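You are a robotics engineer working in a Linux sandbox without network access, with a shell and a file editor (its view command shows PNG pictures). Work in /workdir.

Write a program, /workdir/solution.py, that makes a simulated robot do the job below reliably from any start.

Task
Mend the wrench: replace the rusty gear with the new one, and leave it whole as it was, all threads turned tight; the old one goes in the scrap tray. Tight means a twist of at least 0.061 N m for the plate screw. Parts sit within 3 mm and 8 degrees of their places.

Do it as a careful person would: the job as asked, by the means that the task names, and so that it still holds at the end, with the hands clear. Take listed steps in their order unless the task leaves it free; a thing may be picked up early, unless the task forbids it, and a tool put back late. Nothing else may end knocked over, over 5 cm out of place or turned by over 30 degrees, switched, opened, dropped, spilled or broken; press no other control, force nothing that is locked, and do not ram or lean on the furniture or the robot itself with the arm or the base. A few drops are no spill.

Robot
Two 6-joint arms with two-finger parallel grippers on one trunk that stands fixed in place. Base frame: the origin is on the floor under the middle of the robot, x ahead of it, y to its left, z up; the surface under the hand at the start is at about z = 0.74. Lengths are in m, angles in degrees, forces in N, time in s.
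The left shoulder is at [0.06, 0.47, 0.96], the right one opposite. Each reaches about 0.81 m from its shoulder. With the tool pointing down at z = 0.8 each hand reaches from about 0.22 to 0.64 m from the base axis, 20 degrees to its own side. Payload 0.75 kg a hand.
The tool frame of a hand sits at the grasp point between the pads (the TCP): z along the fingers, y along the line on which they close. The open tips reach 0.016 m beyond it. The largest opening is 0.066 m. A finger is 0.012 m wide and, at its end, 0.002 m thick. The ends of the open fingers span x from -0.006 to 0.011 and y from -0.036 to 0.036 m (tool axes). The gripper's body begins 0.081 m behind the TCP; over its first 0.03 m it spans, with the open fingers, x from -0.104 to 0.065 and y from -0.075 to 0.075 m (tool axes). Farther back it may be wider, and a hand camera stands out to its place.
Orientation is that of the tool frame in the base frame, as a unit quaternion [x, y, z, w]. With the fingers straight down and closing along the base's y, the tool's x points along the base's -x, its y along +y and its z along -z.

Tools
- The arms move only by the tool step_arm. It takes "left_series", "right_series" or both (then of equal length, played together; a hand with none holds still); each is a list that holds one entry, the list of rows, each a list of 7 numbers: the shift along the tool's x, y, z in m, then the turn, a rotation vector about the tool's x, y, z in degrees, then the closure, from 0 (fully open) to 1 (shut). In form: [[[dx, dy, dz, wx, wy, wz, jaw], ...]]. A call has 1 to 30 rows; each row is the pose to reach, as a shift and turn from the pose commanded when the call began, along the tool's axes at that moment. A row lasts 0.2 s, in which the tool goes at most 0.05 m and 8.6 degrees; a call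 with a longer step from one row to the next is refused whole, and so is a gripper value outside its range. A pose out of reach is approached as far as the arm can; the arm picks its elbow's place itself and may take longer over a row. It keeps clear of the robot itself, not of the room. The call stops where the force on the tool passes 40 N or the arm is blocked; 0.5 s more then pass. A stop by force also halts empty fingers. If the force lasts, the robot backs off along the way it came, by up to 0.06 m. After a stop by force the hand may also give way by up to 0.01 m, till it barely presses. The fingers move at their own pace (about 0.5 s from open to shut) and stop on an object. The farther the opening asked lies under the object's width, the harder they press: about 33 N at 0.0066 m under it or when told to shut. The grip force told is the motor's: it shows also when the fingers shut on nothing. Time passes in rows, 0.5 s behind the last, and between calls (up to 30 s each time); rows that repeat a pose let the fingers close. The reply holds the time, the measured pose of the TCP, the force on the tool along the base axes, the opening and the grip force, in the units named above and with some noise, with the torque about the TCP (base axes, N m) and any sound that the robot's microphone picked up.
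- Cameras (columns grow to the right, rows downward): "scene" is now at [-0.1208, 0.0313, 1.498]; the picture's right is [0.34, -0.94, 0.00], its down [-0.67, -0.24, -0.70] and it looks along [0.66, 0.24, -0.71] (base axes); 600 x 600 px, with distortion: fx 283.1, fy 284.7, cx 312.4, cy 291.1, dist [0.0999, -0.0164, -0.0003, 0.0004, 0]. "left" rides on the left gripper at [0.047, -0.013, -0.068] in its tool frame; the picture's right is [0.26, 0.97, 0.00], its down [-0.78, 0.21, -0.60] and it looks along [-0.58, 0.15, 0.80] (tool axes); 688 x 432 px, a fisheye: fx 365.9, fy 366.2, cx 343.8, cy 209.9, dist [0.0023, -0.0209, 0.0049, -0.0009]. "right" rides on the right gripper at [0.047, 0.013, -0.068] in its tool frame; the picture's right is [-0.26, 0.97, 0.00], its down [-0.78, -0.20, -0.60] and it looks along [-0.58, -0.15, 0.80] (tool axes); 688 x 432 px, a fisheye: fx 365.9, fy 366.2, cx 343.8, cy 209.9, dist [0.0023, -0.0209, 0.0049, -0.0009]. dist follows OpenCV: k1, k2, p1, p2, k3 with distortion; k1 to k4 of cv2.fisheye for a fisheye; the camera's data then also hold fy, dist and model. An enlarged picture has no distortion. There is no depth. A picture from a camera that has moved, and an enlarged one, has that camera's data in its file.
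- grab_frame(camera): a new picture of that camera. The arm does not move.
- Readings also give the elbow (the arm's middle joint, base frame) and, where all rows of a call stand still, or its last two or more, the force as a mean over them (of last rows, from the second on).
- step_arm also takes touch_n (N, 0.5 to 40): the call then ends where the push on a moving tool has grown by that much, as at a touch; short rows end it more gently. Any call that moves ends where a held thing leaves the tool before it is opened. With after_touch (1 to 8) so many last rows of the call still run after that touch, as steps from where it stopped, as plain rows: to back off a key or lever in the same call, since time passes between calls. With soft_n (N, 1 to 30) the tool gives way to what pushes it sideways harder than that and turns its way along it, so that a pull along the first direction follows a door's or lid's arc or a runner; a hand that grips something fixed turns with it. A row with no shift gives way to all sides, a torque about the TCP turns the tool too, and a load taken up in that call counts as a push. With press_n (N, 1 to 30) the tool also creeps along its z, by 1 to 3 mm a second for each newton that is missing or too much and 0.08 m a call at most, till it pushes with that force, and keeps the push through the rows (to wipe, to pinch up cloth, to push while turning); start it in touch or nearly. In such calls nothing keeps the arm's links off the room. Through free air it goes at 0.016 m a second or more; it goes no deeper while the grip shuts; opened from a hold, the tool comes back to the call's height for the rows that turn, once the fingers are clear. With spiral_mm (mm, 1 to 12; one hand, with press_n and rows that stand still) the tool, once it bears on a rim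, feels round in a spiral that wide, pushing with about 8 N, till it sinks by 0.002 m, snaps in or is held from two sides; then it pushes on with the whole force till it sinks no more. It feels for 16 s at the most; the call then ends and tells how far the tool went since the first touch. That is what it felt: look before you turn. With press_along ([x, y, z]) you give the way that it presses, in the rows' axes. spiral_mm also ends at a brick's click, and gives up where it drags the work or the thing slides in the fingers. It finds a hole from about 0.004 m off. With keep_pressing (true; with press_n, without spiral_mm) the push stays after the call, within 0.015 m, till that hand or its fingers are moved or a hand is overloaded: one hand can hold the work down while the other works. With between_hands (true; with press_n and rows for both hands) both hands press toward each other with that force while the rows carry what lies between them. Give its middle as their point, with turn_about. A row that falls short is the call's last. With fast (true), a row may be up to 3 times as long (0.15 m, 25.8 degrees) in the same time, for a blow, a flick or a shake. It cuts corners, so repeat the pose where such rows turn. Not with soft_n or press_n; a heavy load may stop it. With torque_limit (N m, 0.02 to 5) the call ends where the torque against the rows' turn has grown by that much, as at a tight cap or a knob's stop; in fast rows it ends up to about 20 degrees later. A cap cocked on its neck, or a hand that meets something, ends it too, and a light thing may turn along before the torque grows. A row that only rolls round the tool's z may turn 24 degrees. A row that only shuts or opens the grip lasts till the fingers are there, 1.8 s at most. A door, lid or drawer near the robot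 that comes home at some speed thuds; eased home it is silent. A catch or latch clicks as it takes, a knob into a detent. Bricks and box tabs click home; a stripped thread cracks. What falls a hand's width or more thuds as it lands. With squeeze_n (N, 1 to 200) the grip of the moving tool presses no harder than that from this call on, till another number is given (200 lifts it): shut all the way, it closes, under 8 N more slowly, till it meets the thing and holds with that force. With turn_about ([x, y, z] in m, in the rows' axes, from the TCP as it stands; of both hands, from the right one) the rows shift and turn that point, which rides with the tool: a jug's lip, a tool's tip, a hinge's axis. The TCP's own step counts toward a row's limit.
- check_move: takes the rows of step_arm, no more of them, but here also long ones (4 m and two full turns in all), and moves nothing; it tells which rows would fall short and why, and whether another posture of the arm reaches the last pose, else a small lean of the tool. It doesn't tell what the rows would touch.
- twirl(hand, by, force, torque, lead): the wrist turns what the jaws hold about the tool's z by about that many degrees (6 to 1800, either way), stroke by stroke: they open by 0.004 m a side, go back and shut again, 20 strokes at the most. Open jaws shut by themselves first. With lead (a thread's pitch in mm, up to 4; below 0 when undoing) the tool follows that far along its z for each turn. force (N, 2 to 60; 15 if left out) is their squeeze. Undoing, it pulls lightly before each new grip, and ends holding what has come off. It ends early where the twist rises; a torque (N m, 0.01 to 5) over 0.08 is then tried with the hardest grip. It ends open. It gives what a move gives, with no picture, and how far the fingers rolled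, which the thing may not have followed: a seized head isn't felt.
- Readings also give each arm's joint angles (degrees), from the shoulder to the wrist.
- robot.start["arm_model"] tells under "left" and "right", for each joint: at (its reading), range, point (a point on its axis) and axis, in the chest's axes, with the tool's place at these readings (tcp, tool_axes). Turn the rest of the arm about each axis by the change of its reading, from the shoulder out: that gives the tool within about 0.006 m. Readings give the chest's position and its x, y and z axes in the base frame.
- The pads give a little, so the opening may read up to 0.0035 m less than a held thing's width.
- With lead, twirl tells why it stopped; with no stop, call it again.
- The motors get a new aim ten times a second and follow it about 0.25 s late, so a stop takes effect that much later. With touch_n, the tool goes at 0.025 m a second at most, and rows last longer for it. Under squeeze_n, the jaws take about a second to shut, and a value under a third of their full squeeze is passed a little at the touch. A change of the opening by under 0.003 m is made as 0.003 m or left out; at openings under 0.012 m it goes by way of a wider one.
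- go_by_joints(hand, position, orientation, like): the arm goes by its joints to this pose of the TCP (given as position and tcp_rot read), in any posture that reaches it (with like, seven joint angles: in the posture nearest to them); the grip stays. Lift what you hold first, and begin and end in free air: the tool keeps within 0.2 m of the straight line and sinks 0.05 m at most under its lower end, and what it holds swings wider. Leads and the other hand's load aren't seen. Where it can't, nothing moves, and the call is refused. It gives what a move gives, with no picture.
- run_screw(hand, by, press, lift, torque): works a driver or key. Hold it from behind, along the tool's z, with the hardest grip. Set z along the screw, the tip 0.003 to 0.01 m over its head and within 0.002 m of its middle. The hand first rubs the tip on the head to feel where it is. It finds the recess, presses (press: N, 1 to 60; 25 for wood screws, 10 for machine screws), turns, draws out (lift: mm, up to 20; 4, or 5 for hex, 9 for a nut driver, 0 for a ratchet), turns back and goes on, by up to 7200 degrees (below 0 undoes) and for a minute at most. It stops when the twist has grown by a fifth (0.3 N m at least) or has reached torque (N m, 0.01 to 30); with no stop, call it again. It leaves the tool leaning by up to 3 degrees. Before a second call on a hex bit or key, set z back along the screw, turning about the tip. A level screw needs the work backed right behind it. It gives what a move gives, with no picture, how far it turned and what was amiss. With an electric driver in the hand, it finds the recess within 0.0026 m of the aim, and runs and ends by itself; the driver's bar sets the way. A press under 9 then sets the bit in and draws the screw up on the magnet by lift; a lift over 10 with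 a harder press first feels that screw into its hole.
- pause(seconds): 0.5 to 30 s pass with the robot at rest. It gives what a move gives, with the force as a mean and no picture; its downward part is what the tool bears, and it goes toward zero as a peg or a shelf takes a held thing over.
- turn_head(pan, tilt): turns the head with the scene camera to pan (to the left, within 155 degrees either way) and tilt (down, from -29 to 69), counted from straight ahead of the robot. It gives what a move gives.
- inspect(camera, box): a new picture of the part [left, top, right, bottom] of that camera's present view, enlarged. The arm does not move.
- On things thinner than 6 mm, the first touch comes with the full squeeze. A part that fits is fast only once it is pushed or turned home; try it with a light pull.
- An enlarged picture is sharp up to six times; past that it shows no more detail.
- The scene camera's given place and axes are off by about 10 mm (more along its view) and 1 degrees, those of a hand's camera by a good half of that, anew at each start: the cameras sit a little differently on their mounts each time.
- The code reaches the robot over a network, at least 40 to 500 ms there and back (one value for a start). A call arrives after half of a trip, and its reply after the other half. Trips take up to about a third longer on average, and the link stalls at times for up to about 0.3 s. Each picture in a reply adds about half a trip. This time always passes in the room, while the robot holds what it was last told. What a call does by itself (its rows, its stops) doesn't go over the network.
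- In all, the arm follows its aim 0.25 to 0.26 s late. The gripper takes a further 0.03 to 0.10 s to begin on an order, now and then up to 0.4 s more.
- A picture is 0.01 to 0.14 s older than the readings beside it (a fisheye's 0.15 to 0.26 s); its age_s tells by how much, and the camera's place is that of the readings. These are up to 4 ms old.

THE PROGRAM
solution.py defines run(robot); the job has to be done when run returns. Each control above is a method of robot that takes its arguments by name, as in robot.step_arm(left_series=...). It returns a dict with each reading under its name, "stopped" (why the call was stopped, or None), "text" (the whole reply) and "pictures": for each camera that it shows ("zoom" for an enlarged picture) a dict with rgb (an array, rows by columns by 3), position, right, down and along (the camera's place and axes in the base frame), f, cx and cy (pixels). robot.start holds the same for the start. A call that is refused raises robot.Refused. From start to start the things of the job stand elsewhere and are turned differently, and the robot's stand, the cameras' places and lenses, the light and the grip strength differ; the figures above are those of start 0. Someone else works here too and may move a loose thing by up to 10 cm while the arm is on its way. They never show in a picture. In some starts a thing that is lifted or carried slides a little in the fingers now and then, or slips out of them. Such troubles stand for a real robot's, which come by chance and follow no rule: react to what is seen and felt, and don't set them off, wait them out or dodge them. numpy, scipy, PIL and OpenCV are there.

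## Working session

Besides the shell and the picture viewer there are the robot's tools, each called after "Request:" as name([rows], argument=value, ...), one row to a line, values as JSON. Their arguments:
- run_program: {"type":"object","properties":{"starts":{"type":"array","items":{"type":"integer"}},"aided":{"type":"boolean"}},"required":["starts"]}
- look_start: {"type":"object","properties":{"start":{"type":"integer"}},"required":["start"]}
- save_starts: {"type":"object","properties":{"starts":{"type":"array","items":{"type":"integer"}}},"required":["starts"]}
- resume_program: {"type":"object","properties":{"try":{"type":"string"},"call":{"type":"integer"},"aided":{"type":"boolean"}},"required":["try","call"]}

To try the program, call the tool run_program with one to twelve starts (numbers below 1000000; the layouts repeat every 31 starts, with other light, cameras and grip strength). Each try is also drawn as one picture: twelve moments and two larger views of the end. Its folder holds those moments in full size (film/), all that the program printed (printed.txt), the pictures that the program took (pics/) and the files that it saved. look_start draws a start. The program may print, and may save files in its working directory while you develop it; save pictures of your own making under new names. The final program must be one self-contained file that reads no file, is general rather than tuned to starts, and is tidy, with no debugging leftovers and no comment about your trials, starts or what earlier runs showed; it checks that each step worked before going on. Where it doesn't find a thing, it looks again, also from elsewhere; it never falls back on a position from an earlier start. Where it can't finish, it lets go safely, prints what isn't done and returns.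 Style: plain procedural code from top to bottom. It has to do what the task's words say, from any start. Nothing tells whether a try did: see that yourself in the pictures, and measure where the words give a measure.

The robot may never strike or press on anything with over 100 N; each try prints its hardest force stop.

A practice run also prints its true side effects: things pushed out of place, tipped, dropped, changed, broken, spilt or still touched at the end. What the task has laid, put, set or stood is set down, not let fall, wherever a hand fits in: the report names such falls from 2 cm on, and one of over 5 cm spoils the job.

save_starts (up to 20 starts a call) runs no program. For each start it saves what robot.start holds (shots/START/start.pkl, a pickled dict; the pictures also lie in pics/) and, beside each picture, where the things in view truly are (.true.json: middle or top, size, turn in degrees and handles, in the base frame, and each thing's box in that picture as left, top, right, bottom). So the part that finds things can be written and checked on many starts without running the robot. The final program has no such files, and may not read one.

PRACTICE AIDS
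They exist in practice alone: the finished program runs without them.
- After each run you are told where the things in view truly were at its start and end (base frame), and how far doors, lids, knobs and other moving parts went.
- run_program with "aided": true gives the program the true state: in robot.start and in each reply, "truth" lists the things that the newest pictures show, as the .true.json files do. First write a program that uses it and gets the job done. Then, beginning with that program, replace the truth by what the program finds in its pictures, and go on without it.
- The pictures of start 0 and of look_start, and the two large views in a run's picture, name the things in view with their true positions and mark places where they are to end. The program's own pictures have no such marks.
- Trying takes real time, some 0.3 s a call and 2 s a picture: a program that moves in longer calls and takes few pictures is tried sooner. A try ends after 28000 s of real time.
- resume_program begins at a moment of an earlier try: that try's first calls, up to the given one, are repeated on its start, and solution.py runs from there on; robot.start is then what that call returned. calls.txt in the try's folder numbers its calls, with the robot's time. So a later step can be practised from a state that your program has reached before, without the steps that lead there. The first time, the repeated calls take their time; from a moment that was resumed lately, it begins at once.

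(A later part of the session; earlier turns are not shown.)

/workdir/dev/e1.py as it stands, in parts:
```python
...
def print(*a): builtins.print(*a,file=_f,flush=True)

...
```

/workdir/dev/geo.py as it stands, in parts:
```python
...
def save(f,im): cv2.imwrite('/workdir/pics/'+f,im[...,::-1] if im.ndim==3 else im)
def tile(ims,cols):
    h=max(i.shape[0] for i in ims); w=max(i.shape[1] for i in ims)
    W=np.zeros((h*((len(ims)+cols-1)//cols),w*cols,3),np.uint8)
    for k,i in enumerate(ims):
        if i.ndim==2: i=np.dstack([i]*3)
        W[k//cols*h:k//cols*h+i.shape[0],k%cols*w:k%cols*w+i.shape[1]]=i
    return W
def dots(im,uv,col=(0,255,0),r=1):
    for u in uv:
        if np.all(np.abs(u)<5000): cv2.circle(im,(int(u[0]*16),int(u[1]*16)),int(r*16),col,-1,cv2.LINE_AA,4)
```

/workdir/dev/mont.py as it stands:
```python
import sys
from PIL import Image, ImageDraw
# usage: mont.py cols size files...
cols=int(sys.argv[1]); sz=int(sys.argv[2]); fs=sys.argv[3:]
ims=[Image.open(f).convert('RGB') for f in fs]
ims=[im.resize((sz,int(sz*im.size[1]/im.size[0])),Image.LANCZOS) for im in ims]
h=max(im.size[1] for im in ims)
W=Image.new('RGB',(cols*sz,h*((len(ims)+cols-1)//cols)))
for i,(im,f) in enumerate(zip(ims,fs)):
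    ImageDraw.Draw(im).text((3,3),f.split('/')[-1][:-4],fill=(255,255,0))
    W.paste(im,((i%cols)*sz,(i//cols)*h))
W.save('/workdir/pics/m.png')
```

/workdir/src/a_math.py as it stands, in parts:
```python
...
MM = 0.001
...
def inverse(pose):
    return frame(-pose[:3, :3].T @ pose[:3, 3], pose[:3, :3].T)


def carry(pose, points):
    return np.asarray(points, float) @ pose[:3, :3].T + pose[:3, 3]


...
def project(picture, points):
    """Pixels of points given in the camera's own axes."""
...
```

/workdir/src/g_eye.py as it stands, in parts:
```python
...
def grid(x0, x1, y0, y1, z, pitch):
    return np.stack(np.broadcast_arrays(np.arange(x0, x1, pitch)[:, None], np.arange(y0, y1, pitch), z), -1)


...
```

Request:
resume_program(try="012_start3", call=259, aided=true)

```text
start 3: the program ran to its end; ended at 730 s after 165 calls; force stops 0; side effects: none; picture: runs/014_start3/film.png
truly, at the start (base frame, m): gear middle [0.324, 0.042, 0.779], turned 132.0 degrees; ratchet cover plate middle [0.415, 0.07, 0.786], turned -90.0 degrees; plate screw middle [0.403, 0.038, 0.78], turned -90.0 degrees; plate screw middle [0.427, 0.038, 0.78], turned -90.0 degrees; red reversing lever middle [0.415, 0.05, 0.791], turned -90.0 degrees; rusty gear middle [0.415, 0.088, 0.785], turned -90.0 degrees; scrap tray top [0.49, 0.303, 0.756], turned -90.0 degrees; wrench body middle [0.415, -0.031, 0.766], turned -90.0 degrees; blue work board middle [0.45, 0.018, 0.767], turned -90.0 degrees; yellow t-handle hex key middle [0.47, -0.277, 0.811], turned -90.0 degrees; scrap tray middle [0.49, 0.303, 0.766], turned -90.0 degrees; wrench leaflet middle [0.747, -0.021, 0.873], turned -84.0 degrees
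truly, at the end (base frame, m): ratchet pawl middle [0.414, 0.06, 0.776], turned -90.0 degrees; gear middle [0.324, 0.042, 0.779], turned 132.0 degrees; ratchet cover plate middle [0.418, 0.201, 0.769], turned -90.0 degrees; plate screw middle [0.406, 0.17, 0.771], turned 3.0 degrees; plate screw middle [0.43, 0.17, 0.77], turned -137.0 degrees; red reversing lever middle [0.405, 0.187, 0.759], turned -180.0 degrees; rusty gear middle [0.49, 0.299, 0.783], turned -89.0 degrees; scrap tray top [0.49, 0.303, 0.756], turned -90.0 degrees; blue work board middle [0.45, 0.018, 0.767], turned -90.0 degrees; wrench body middle [0.415, -0.031, 0.766], turned -90.0 degrees; scrap tray middle [0.49, 0.303, 0.766], turned -90.0 degrees; yellow t-handle hex key middle [0.47, -0.277, 0.811], turned -90.0 degrees; wrench leaflet middle [0.747, -0.021, 0.873], turned -84.0 degrees
```

```bash
cd /workdir; R=$(ls -d runs/* | tail -1); cut -c1-190 $R/log.txt; python3 dev/mont.py 4 480 $(ls $R/pics/*zoom.png | tail -14)
```

```text
[260] lift t 436.4 tool [-13.27 -49.28  49.96   0.74  -0.03 109.85] lag [ 0.12 -1.29  0.63  0.35 -0.32  0.49] F [5.21, -6.94, -2.24] T [-0.09, -0.05, -0.1] w 0.0204 0.1
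[261] lift t 437.9 tool [-12.89 -48.66  53.24   0.69  -0.19 110.23] lag [ 0.14 -1.7   0.48  0.4  -0.12  0.19] F [6.73, -8.16, -4.0] T [-0.02, -0.04, -0.1] w 0.0204 0.0
[262] lift t 439.4 tool [-13.65 -48.21  59.17   0.94  -0.28 110.2 ] lag [ 0.11 -1.9   0.45  0.4  -0.48  0.05] F [1.99, -2.1, -4.36] T [0.04, 0.07, 0.02] w 0.0204 0.0
[263] lift t 440.8 tool [-12.71 -48.88  66.81   0.89  -0.27 110.21] lag [ 0.13 -2.21  0.96  0.41 -1.15 -0.07] F [0.24, -0.39, -5.13] T [-0.09, -0.08, 0.03] w 0.0204 0.0
[264] lift t 442.3 tool [-11.08 -50.84  76.64  -0.34  -0.   110.18] lag [ 0.11 -1.95  0.82  0.49 -0.67 -0.21] F [4.26, -4.99, -4.14] T [-0.13, -0.02, -0.01] w 0.0204 0.0
[265]  t 443.4 tool [ 15.06 -48.04  73.94   0.02   0.12 110.26] lag [ 0.03 -0.01 -0.14  0.39 -0.09 -0.29] F [-9.9, 12.4, 0.6] T [-0.07, -0.06, 0.08] w 0.0204 0.1
[267] lower t 448.9 tool [ 16.64 -49.3   66.35  -0.24   0.38 150.1 ] lag [ 0.47 -0.42  1.46  0.34 -0.97 -0.31] F [1.32, -0.91, 2.83] T [0.12, 0.05, 0.05] w 0.0162 0.2
[268] lower t 450.3 tool [ 13.88 -49.94  58.11  -0.28   0.26 149.84] lag [ 0.45 -0.2   1.13  0.35 -0.7  -0.1 ] F [1.02, -0.12, 2.77] T [0.02, 0.05, -0.01] w 0.0162 0.1
[269] lower t 451.8 tool [ 12.92 -50.98  54.09  -0.32   0.34 149.67] lag [ 0.42 -0.15  1.15  0.29 -0.53  0.15] F [1.4, -0.9, 2.75] T [0.07, 0.13, -0.04] w 0.0162 0.1
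[270] lower t 453.2 tool [ 11.63 -49.4   49.13  -0.05   0.12 149.78] lag [ 0.44  0.02  0.44  0.28 -0.04  0.26] F [1.3, -0.26, 2.48] T [-0.12, -0.04, -0.1] w 0.0162 0.0
[272] undo t 458.4 tool [ 11.66 -49.75  50.24  -0.    -0.21 108.93] lag [ 0.34 -0.1   0.88  0.51 -0.49  0.95] F [-2.1, 3.6, 2.9] T [0.09, -0.06, -0.11] w 0.0072 29.6
[276] undo t 469.2 tool [ 11.31 -48.97  48.41   0.42  -0.24 109.44] lag [ 0.39 -0.37  1.05  0.44 -0.75  0.5 ] F [2.5, -1.8, 5.2] T [-0.02, -0.11, -0.09] w 0.0069 29.7
[280] undo t 479.9 tool [ 11.65 -49.11  48.44   0.37  -0.3  109.17] lag [ 0.38 -0.43  1.18  0.51 -0.79  0.75] F [7.3, -7.5, 6.0] T [0.12, 0.15, -0.14] w 0.0069 30.1
[284] undo t 490.6 tool [ 11.74 -50.59  48.52  -0.08  -0.11 108.97] lag [ 0.31 -0.35  1.05  0.45 -0.32  0.9 ] F [-2.2, 4.7, 0.1] T [0.06, 0.1, -0.08] w 0.0072 29.7
[288] undo t 501.0 tool [ 11.37 -48.38  48.5    0.53  -0.22 109.35] lag [ 0.44 -0.33  0.99  0.41 -0.82  0.66] F [3.8, -3.6, 5.5] T [0.05, 0.03, -0.11] w 0.0072 29.7
[292] undo t 511.8 tool [ 11.44 -49.01  48.34   0.29  -0.3  109.47] lag [ 0.37 -0.31  0.92  0.53 -0.58  0.43] F [0.2, 1.7, 5.2] T [0.01, -0.12, -0.13] w 0.0069 30.6
[296] undo t 522.9 tool [ 11.33 -49.49  48.16   0.36  -0.11 109.28] lag [ 0.39 -0.43  1.13  0.35 -0.69  0.69] F [-0.7, -0.1, 4.2] T [-0.08, 0.06, -0.04] w 0.0072 30.0
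[300] undo t 534.2 tool [ 11.28 -49.57  47.74   0.17  -0.23 109.33] lag [ 0.33 -0.34  0.86  0.49 -0.38  0.54] F [-2.5, 3.7, 1.6] T [-0.02, 0.05, -0.06] w 0.0072 30.0
[304] undo t 544.8 tool [ 11.41 -50.59  48.12   0.06  -0.33 109.04] lag [ 0.24 -0.49  1.23  0.6  -0.53  0.71] F [-7.0, 10.1, 0.3] T [-0.09, -0.18, -0.09] w 0.0069 30.4
[308] undo t 555.4 tool [ 11.22 -50.    47.64   0.26  -0.18 109.37] lag [ 0.32 -0.5   1.15  0.43 -0.58  0.51] F [4.9, -4.4, 2.6] T [-0.01, 0.06, -0.07] w 0.0072 30.4
[310] lift t 559.0 tool [ 10.39 -49.    47.62   0.71  -0.17 109.85] lag [-0.22 -1.2   0.94  0.35 -0.11  0.16] F [7.07, -9.04, -0.91] T [-0.19, -0.04, -0.05] w 0.018 0.1
[311] lift t 560.4 tool [  8.5  -46.48  50.13   1.97  -0.53 109.83] lag [-0.24 -1.9   1.21  0.38 -1.17  0.22] F [-2.16, 2.25, -3.34] T [-0.1, -0.05, -0.01] w 0.018 0.2
[312] lift t 561.9 tool [ 11.01 -49.3   56.45   0.55  -0.14 109.85] lag [-0.26 -2.    1.08  0.36 -0.73  0.3 ] F [7.65, -9.84, -3.2] T [0.06, 0.05, -0.01] w 0.018 0.1
[313] lift t 563.4 tool [ 11.76 -50.14  64.39  -0.05   0.01 109.84] lag [-0.27 -1.85  0.76  0.36 -0.33  0.37] F [7.22, -9.12, -3.71] T [0.1, 0.0, -0.09] w 0.018 0.1
[314] lift t 564.9 tool [ 10.89 -48.71  71.21   0.42  -0.05 110.22] lag [-0.24 -1.78  0.39  0.31 -0.4   0.12] F [1.74, -3.16, -4.06] T [-0.04, -0.08, -0.15] w 0.018 0.1
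[315] lift t 566.4 tool [ 11.06 -48.98  77.33   0.42  -0.05 110.21] lag [-0.24 -1.86  0.18  0.28 -0.33 -0.01] F [0.1, -0.75, -5.08] T [-0.08, -0.13, -0.04] w 0.018 0.0
[319] look cam [ 0.28 -0.18  0.09 -0.    0.1   0.09] {'board': '280/291', 'body': '88/97', 'plate': '268/283', 'rusty': '52/94'}
[319]      body at [-0.36  0.02  0.    0.    0.    0.15] sd [0.09 0.27 0.   0.   0.   0.17] surprise 0.6
[319]      plate at [-0.05  1.5  28.    0.    0.   -1.08] sd [0.07 0.11 0.   0.   0.   0.14] surprise 3.9
[320] lower t 572.2 tool [ 1.23  1.41 86.61 -1.24  0.16 89.9 ] lag [ 0.29 -0.45  0.3   0.42 -0.   -0.26] F [5.56, -6.01, -0.11] T [0.16, 0.04, 0.06] w 0.0462 0.1
[321] lower t 573.6 tool [ 0.45  1.88 78.99 -0.72  0.13 89.81] lag [ 0.34  0.13  0.14  0.37 -0.22 -0.04] F [-3.23, 3.53, 2.31] T [0.04, 0.1, 0.06] w 0.0462 0.1
[322] lower t 575.1 tool [ 0.64  2.03 67.81 -0.26  0.14 89.93] lag [ 0.43  0.2   0.19  0.29 -0.36  0.1 ] F [-3.06, 3.81, 2.06] T [0.08, 0.11, -0.05] w 0.0462 0.0
[323] lower t 576.6 tool [ 1.24  0.86 58.88 -0.36  0.13 90.1 ] lag [ 0.47  0.15  0.35  0.22 -0.23  0.06] F [-1.57, 2.87, 2.41] T [0.03, 0.12, -0.06] w 0.0462 0.0
[324] lower t 578.0 tool [ 1.06  0.77 54.01 -0.17  0.13 90.09] lag [ 0.51  0.02  0.57  0.14 -0.29  0.08] F [-1.93, 2.49, 2.2] T [-0.06, -0.02, 0.03] w 0.0462 0.0
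[325] lower t 579.5 tool [ 0.79  0.83 52.33 -0.32  0.11 90.  ] lag [ 0.54  0.2   0.5   0.09 -0.18  0.17] F [1.5, -1.16, 2.89] T [0.04, 0.12, 0.04] w 0.0462 0.0
[326] lower t 581.0 tool [-0.81  1.48 48.68  0.25 -0.19 89.69] lag [ 0.39  0.09  0.56  0.32 -0.46  0.24] F [-2.36, 3.56, 2.11] T [-0.09, -0.05, -0.04] w 0.0462 0.0
[327] shut t 582.6 tool [-0.82  1.8  48.34  0.41 -0.29 89.67] lag [ 0.38 -0.    0.66  0.41 -0.62  0.22] F [-5.74, 7.34, 3.04] T [-0.1, -0.14, -0.08] w 0.0342 29.5
[329] CHECKPOINT plate
[330] lift t 585.2 tool [-1.01  1.79 48.37  0.47 -0.17 89.79] lag [-0.25 -0.55  0.66  0.45 -0.35  0.22] F [-1.48, 1.11, 0.48] T [0.07, 0.07, -0.08] w 0.0342 30.2
[331] lift t 586.6 tool [-1.04  1.83 48.36  0.5  -0.12 89.85] lag [-0.3  -1.1   0.65  0.5  -0.08  0.21] F [4.66, -6.06, -1.36] T [0.19, -0.08, -0.12] w 0.0342 30.7
[332] lift t 588.1 tool [-1.08  1.87 48.47  0.49  0.06 90.04] lag [-0.3  -1.61  0.58  0.38  0.24  0.16] F [6.18, -7.11, -6.02] T [-0.1, -0.19, -0.11] w 0.0342 30.0
[333] lift t 589.5 tool [-1.12  1.83 51.61  0.42  0.03 90.07] lag [-0.33 -1.79  0.53  0.37  0.27  0.07] F [6.59, -8.05, -7.32] T [-0.15, -0.19, -0.07] w 0.0342 29.9
[334] lift t 591.0 tool [-1.06  2.02 54.82  0.7   0.01 90.07] lag [-0.34 -2.13  0.81  0.35 -0.13  0.02] F [3.17, -4.46, -8.49] T [-0.15, -0.17, 0.02] w 0.0342 29.8
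[335] lift t 592.5 tool [-1.15  2.18 61.65  0.53  0.02 90.06] lag [-0.36 -1.94  0.81  0.33 -0.56 -0.02] F [6.32, -8.16, -5.19] T [-0.09, -0.02, -0.06] w 0.0342 29.8
[336] lift t 594.0 tool [-1.01  2.15 64.16  0.43 -0.03 90.05] lag [-0.38 -2.15  0.69  0.36 -0.42 -0.08] F [3.62, -4.82, -7.03] T [-0.15, -0.08, -0.03] w 0.0342 30.3
[337] lift t 595.4 tool [-0.36  2.16 70.74  0.05  0.12 90.11] lag [-0.3  -1.86  0.47  0.24 -0.38 -0.06] F [5.4, -6.68, -5.89] T [-0.07, -0.13, -0.02] w 0.0342 29.8
[338] lift t 596.9 tool [-0.86  2.73 73.64  0.31  0.11 90.11] lag [-0.26 -1.97  0.23  0.17 -0.29 -0.07] F [2.28, -3.05, -6.87] T [-0.04, -0.09, 0.01] w 0.0342 29.5
[339] lift t 598.4 tool [-1.18  2.73 78.22  0.2  -0.11 89.93] lag [ 0.14 -1.81 -0.16  0.32 -0.13 -0.09] F [1.11, -1.58, -6.71] T [-0.01, -0.11, 0.07] w 0.0342 30.1
[340] lift t 599.8 tool [-0.86  2.12 83.29  0.29 -0.09 89.87] lag [ 0.1  -1.85 -0.07  0.36 -0.38 -0.04] F [0.3, -0.46, -6.57] T [-0.02, -0.12, 0.06] w 0.0342 30.2
[341] lift t 601.3 tool [-0.26  1.82 88.89  0.05 -0.19 89.84] lag [ 0.07 -1.74 -0.14  0.51 -0.36 -0.03] F [0.7, -0.16, -6.4] T [-0.11, -0.04, -0.09] w 0.0342 30.1
[342] lift t 602.8 tool [ 0.49  1.04 93.85 -0.07 -0.14 89.85] lag [ 0.05 -1.84  0.02  0.57 -0.34  0.01] F [1.14, -1.3, -6.52] T [-0.04, -0.11, 0.0] w 0.0342 29.7
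[343] lift t 604.2 tool [-0.32  1.23 98.16  0.08 -0.08 89.84] lag [-0.   -1.88 -0.04  0.59 -0.34  0.04] F [0.32, -0.36, -6.62] T [-0.03, -0.1, -0.04] w 0.0342 29.8
[344] lift t 605.7 tool [ -1.07   1.66 103.19   0.31   0.05  89.95] lag [-0.22 -1.87 -0.07  0.51 -0.58  0.03] F [0.83, -0.88, -6.99] T [0.0, -0.11, -0.1] w 0.0342 30.2
[347]    truth gear [0.324, 0.042, 0.779] 132.0 0 [0.752, 0.807]
[347]    truth ratchet cover plate [0.414, 0.071, 0.841] -90.0 0 [0.835, 0.847]
[347]    truth plate screw [0.402, 0.038, 0.835] 9.0 0 [0.827, 0.844]
[347]    truth plate screw [0.426, 0.038, 0.835] -141.0 0 [0.827, 0.844]
[347]    truth red reversing lever [0.405, 0.188, 0.758] -180.0 0 [0.752, 0.765]
[347]    truth rusty gear [0.414, 0.089, 0.785] -90.0 0 [0.758, 0.813]
[347]    truth wrench body [0.415, -0.031, 0.766] -90.0 0 [0.752, 0.78]
[347]    truth blue work board [0.45, 0.018, 0.767] -90.0 0 [0.74, 0.794]
[347]    truth scrap tray [0.49, 0.303, 0.766] -90.0 0 [0.752, 0.78]
[347]    truth yellow t-handle hex key [0.47, -0.277, 0.811] -90.0 0 [0.756, 0.867]
[347]    truth wrench leaflet [0.747, -0.021, 0.873] -84.0 0 [0.74, 1.005]
[350]  t 611.7 tool [  0.96 131.07  58.85  -0.21   0.14  90.35] lag [ 0.49  0.13  0.7  -0.19 -0.47  0.22] F [2.0, 0.2, 2.2] T [0.02, 0.1, -0.07] w 0.0342 30.0
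[352] lower t 613.7 tool [  0.22 130.61  45.77   0.27  -0.12  89.89] lag [ 0.41 -0.06  0.84  0.05 -0.7   0.27] F [0.92, 0.67, 1.86] T [0.05, 0.09, -0.06] w 0.0342 29.8
[353] lower t 615.2 tool [  0.76 129.88  33.28   0.01  -0.33  90.11] lag [ 0.31 -0.11  0.88  0.32 -0.56 -0.13] F [1.79, -0.34, 1.32] T [0.05, 0.14, -0.06] w 0.0342 30.5
[354] lower t 616.6 tool [  2.68 128.52  29.58  -0.99   0.04  90.08] lag [-0.04  0.98  0.89 -0.1  -0.83  0.29] F [-1.04, 0.48, 12.08] T [-0.1, 0.22, -0.04] w 0.0345 29.8
[357] open t 619.8 tool [  2.63 128.08  29.69  -1.04   0.15  90.08] lag [-0.04  0.98  0.92 -0.25 -0.82  0.39] F [-0.27, -0.11, 0.8] T [0.11, 0.05, 0.06] w 0.0465 0.0
[358]    truth ratchet cover plate [0.417, 0.198, 0.77] -90.0 15 [0.751, 0.789]
[358]    truth plate screw [0.405, 0.167, 0.773] 3.0 15 [0.763, 0.782]
[358]    truth plate screw [0.429, 0.167, 0.772] -139.0 15 [0.762, 0.781]
[363] look cam [ 0.1   0.16 -0.09 -0.01 -0.02 -0.04] {'board': '237/254', 'body': '274/286', 'rusty': '10/88'}
[363]      body at [-0.57  0.22  0.    0.    0.    0.12] sd [0.08 0.08 0.   0.   0.   0.14] surprise 0.7
[363]      rusty at [-1.15  1.15  6.    0.    0.    0.74] sd [0.19 0.19 0.   0.   0.   1.49] surprise 1.6
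[368] look cam [ 0.02  0.22 -0.03  0.03 -0.04 -0.05] {'board': '245/257', 'body': '277/284', 'rusty': '25/92'}
[368]      body at [-0.59  0.33  0.    0.    0.    0.09] sd [0.08 0.1  0.   0.   0.   0.13] surprise 0.7
[368]      rusty at [-1.22  0.95  6.    0.    0.    0.05] sd [0.17 0.16 0.   0.   0.   1.03] surprise 1.5
[373] look cam [-0.2  -0.02 -0.24  0.05 -0.03  0.03] {'board': '247/259', 'body': '239/240', 'rusty': '40/89'}
[373]      body at [-0.54  0.27  0.    0.    0.    0.13] sd [0.1  0.14 0.   0.   0.   0.13] surprise 0.7
[373]      rusty at [-0.75  0.71  6.    0.    0.    0.92] sd [0.16 0.18 0.   0.   0.   0.95] surprise 1.0
[373] CHECKPOINT open
[374] lower t 645.9 tool [-1.05 -4.62 73.84  0.04 -0.05 90.25] lag [-0.33 -0.12  0.64  0.53 -0.23 -0.54] F [1.75, -2.96, 1.87] T [0.1, 0.05, 0.07] w 0.0504 0.1
[375] lower t 647.4 tool [-0.05 -2.57 69.1  -0.26 -0.1  90.26] lag [-0.38  0.06  0.66  0.61 -0.19 -0.76] F [0.66, -2.12, 3.09] T [0.11, 0.01, 0.09] w 0.0504 0.0
[376] lower t 648.9 tool [ 0.27 -0.77 65.2   0.09  0.18 89.62] lag [-0.26 -0.03  0.88  0.38 -0.48 -0.07] F [-0.38, -1.13, 2.65] T [0.01, 0.03, 0.01] w 0.0504 0.0
[377] lower t 650.3 tool [ 0.18 -0.67 62.59  0.02  0.23 89.64] lag [-0.23 -0.03  0.97  0.22 -0.55  0.24] F [0.86, -1.45, 3.02] T [0.04, 0.1, 0.02] w 0.0504 0.0
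[378] lower t 651.8 tool [-0.09 -0.37 60.56  0.09  0.18 89.94] lag [-0.22 -0.1   1.01  0.13 -0.59  0.21] F [0.92, -1.34, 2.84] T [0.06, 0.1, -0.08] w 0.0504 0.0
[379] shut t 653.4 tool [-0.1  -0.26 60.35  0.06  0.18 89.95] lag [-0.21 -0.08  0.93  0.13 -0.5   0.21] F [1.47, -2.44, 3.4] T [0.02, 0.05, -0.03] w 0.0186 30.3
[380] lift t 654.9 tool [-0.1  -0.26 60.35  0.06  0.18 89.95] lag [-0.19 -0.57  0.81  0.03  0.08  0.3 ] F [1.85, -2.2, 1.23] T [-0.33, -0.29, -0.07] w 0.0186 29.7
[381] lift t 656.4 tool [-0.18 -0.26 60.35  0.07  0.15 90.06] lag [-0.19 -1.04  0.66 -0.04  0.67  0.24] F [6.69, -8.33, -3.3] T [-0.35, -0.12, -0.16] w 0.0186 30.6
[382] lift t 657.8 tool [-0.62 -0.18 60.34  0.18  0.11 89.95] lag [-0.22 -1.51  0.51 -0.09  1.16  0.29] F [4.99, -6.99, -7.76] T [-0.47, -0.31, -0.09] w 0.0186 30.0
[383] lift t 659.3 tool [-0.77  1.05 61.55  0.57 -0.11 89.91] lag [-0.22 -1.9   0.47  0.04  1.15  0.29] F [6.49, -7.57, -10.47] T [-0.53, -0.37, -0.07] w 0.0186 30.5
[384] lift t 660.8 tool [-1.29  1.54 64.26  1.06 -0.16 89.89] lag [-0.25 -2.31  0.76  0.13  0.52  0.3 ] F [6.0, -7.47, -10.99] T [-0.42, -0.37, -0.07] w 0.0186 30.6
[385] lift t 662.2 tool [-1.2   2.21 71.28  0.84 -0.23 89.89] lag [-0.23 -2.05  0.66  0.26 -0.03  0.33] F [10.01, -11.44, -7.53] T [-0.16, -0.09, -0.09] w 0.0186 29.8
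[386] lift t 663.9 tool [-0.9   1.75 74.93  0.7  -0.08 90.01] lag [-0.19 -2.19  0.64  0.24 -0.2   0.32] F [6.06, -7.28, -8.74] T [0.02, 0.0, -0.04] w 0.0186 29.9
[387] lift t 665.4 tool [-1.14  2.61 77.92  0.82 -0.12 90.07] lag [-0.13 -2.28  0.39  0.3  -0.35  0.29] F [4.74, -5.55, -8.4] T [-0.03, -0.16, -0.04] w 0.0186 30.0
[388] lift t 666.8 tool [-0.42  2.17 82.97  0.37 -0.14 90.3 ] lag [ 0.26 -2.11  0.09  0.38 -0.26  0.05] F [4.6, -4.82, -8.33] T [-0.11, 0.0, -0.06] w 0.0186 29.8
[389] lift t 668.3 tool [-0.98  2.01 87.19  0.45 -0.01 90.26] lag [ 0.29 -2.04 -0.19  0.33 -0.32 -0.04] F [3.02, -2.33, -8.35] T [0.1, 0.01, 0.05] w 0.0186 29.5
[390] lift t 669.8 tool [-0.12  1.23 91.01  0.48 -0.01 90.25] lag [ 0.34 -2.27 -0.01  0.33 -0.55 -0.15] F [0.29, -0.43, -9.01] T [-0.05, -0.12, 0.07] w 0.0186 29.7
[391] lift t 671.3 tool [ 0.78  0.28 96.66 -0.16 -0.1  90.22] lag [ 0.36 -2.11 -0.18  0.43 -0.23 -0.29] F [4.47, -4.22, -7.6] T [0.02, 0.1, 0.02] w 0.0186 29.8
[392] lift t 672.7 tool [ -0.45   0.3  100.34  -0.06  -0.13  90.15] lag [ 0.28 -2.03 -0.58  0.53  0.1  -0.48] F [2.25, -1.31, -9.01] T [-0.14, -0.06, 0.01] w 0.0186 30.1
[398] lower t 680.0 tool [ 74.44 214.25  83.79   0.25   0.13  89.87] lag [ 0.24 -0.34  0.92 -0.25 -0.82  0.31] F [1.51, 0.15, -0.03] T [0.0, 0.11, -0.07] w 0.0186 29.4
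[399] lower t 681.5 tool [ 75.43 214.31  72.01  -0.35  -0.28  89.96] lag [-0.26 -0.12  0.62 -0.16 -0.24  0.24] F [1.05, -0.6, 0.38] T [0.02, 0.12, -0.09] w 0.0186 29.2
[400] lower t 683.0 tool [ 74.53 214.43  60.8    0.01   0.1   90.13] lag [-0.27 -0.05  0.69 -0.32 -0.59  0.2 ] F [-0.65, -0.14, 1.71] T [0.16, 0.08, 0.03] w 0.0186 30.2
[401] lower t 684.5 tool [ 76.06 211.37  58.5   -0.95   0.03  90.19] lag [-0.47  0.91  0.81 -0.75 -0.87  0.14] F [-1.86, -1.27, 11.17] T [0.27, 0.26, 0.03] w 0.0186 30.3
[402] open t 686.6 tool [ 76.64 210.88  58.34  -1.13  -0.02  90.15] lag [-0.49  0.87  0.84 -0.78 -0.7   0.17] F [4.18, -1.66, 0.42] T [0.01, 0.11, -0.04] w 0.0396 0.0
[409] look cam [ 0.19 -0.16 -0.24  0.02  0.09  0.05] {'board': '271/273', 'body': '305/319'}
[409]      body at [-0.53  0.35  0.    0.    0.    0.19] sd [0.08 0.11 0.   0.   0.   0.12] surprise 0.9
[414] look cam [ 0.28 -0.27 -0.28  0.01  0.06  0.03] {'board': '256/262', 'body': '303/315'}
[414]      body at [-0.54  0.36  0.    0.    0.    0.22] sd [0.08 0.12 0.   0.   0.   0.12] surprise 1.0
[419] look cam [-0.12  0.13 -0.06  0.   -0.03 -0.04] {'board': '213/226', 'body': '294/305'}
[419]      body at [-0.61  0.36  0.    0.    0.    0.11] sd [0.08 0.11 0.   0.   0.   0.14] surprise 0.8
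[424] look cam [-0.08 -0.14 -0.16  0.04  0.03  0.02] {'board': '263/279', 'body': '275/278'}
[424]      body at [-0.52  0.34  0.    0.    0.    0.15] sd [0.09 0.12 0.   0.   0.   0.13] surprise 0.8
[424] CHECKPOINT empty
```

View /workdir/pics/m.png

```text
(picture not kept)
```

```bash
cd /workdir/dev && cat > lib.py <<'EOF'
import sys,pickle,json,time,glob
for f in sorted(glob.glob('/workdir/src/*.py')): exec(compile(open(f).read(),f,'exec'))
import os; os.chdir('/tmp'); exec(open('/workdir/dev/devkit.py').read()); os.chdir('/workdir')
sys.path.insert(0,'/workdir/dev')
from geo import save,tile,dots,loadpic
np.set_printoptions(precision=2, suppress=True, linewidth=200)
def log(*a): print(*a)
def loadfit(run,n): return pickle.load(open(glob.glob(f'/workdir/runs/{run}*/fit_{n:04d}.pkl')[0],'rb'))
def rect(pic,cam,pose,z,x0,x1,y0,y1,res=.1,step=5):
    P=grid(x0*MM,x1*MM,y0*MM,y1*MM,z*MM,res*MM)
    uv=project(pic,carry(inverse(cam)@pose,P)).astype(np.float32)
    im=cv2.remap((255*(pic['rgb']/255.)**.6).astype(np.uint8),uv,None,cv2.INTER_CUBIC)
    for x in range(int(np.ceil(x0/step))*step,int(x1),step):
        for y in range(int(np.ceil(y0/step))*step,int(y1),step):
            dots(im,[np.array([(y-y0)/res,(x-x0)/res])],(255,255,0) if x==0 or y%25==0 else (0,255,0),1)
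    return im
EOF
cat > t11.py <<'EOF'
from lib import *
ims=[]
for n in (409,419,424):
    f=loadfit('014',n); cam=f['result']['camera']['pose']; B=f['result']['body']['pose']
    ims.append(rect(f['pictures'][1],cam,B,28,-26,26,-58,26))
for n in (373,):
    f=loadfit('014',n); cam=f['result']['camera']['pose']; B=f['result']['body']['pose']
    ims.append(rect(f['pictures'][1],cam,B,28,-26,26,-58,26))
save('m.png',tile(ims,2))
EOF
python3 t11.py
```

```text
(no output)
```

View /workdir/pics/m.png

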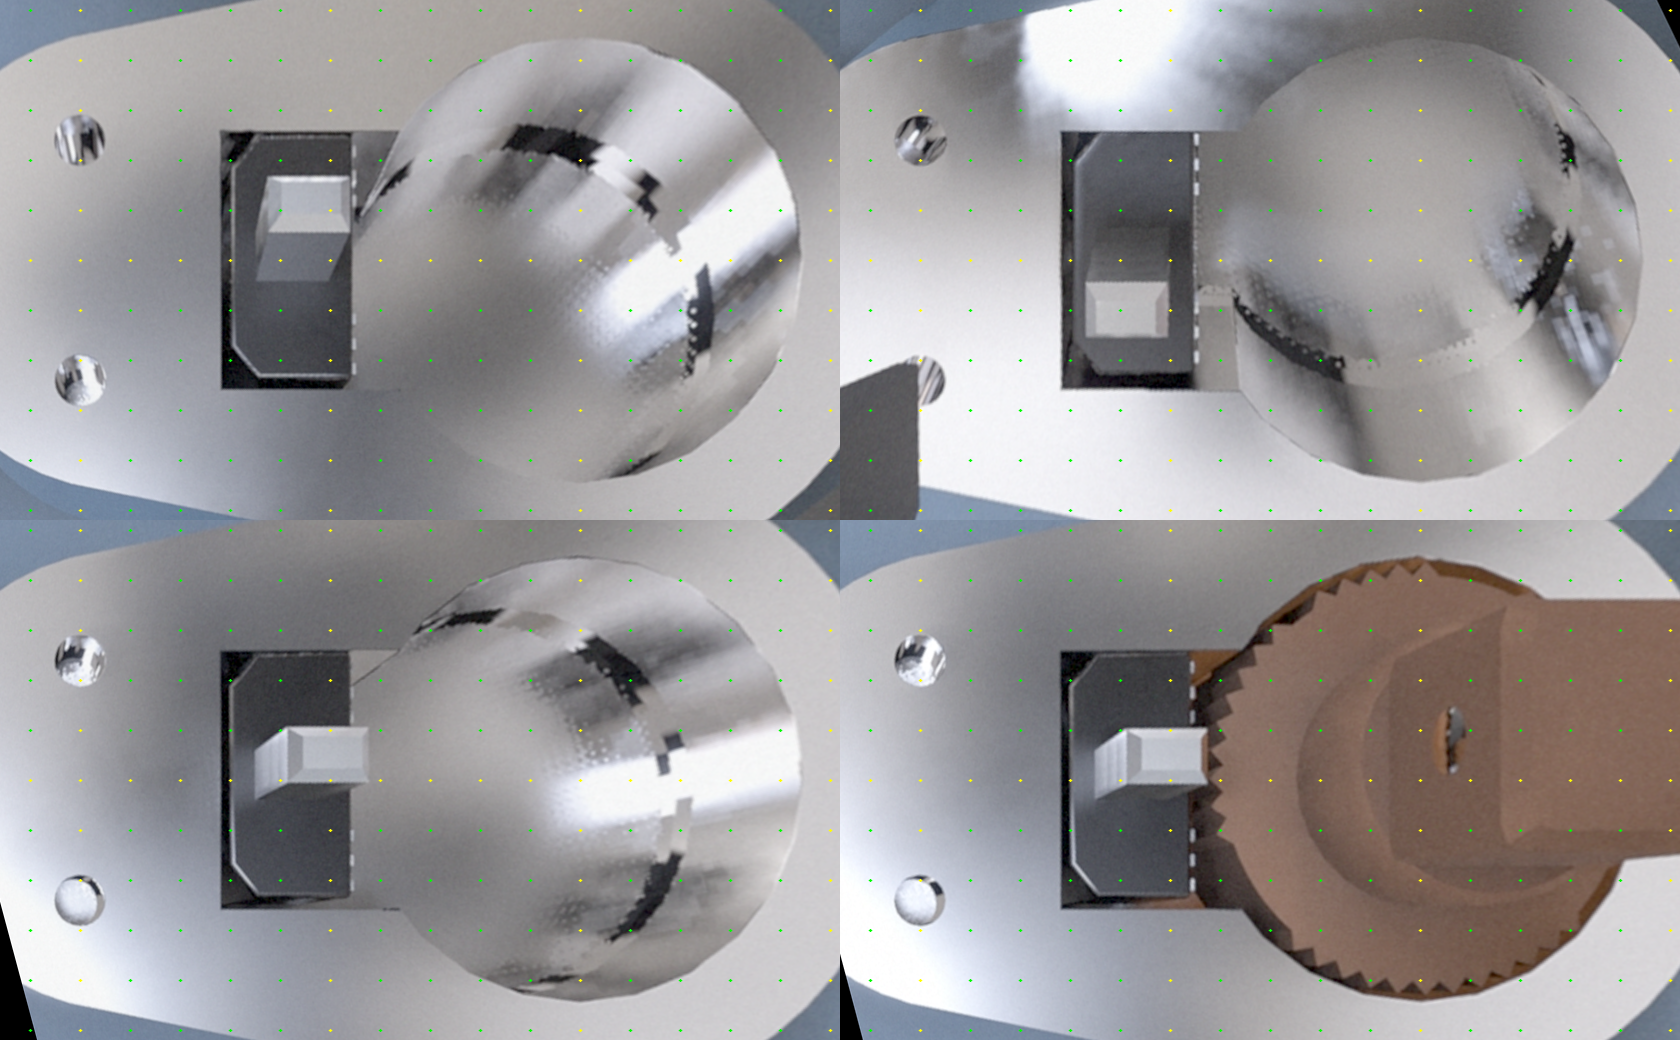

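```bash
cd /workdir/dev && cat > t11.py <<'EOF'
from lib import *
ims=[]
for run,n,z in (('014',409,42),('014',419,42),('010',78,32),('010',84,32),('010',78,40),('010',81,40),('010',84,40),('014',368,40.5),('014',373,40.5),('014',363,27.5),('014',368,27.5),('014',368,61)):
    f=loadfit(run,n); cam=f['result']['camera']['pose']; B=f['result']['body']['pose']
    ims.append(rect(f['pictures'][1],cam,B,z,-24,24,-37,24))
save('m.png',tile(ims,3))
EOF
python3 t11.py
```

```text
(no output)
```

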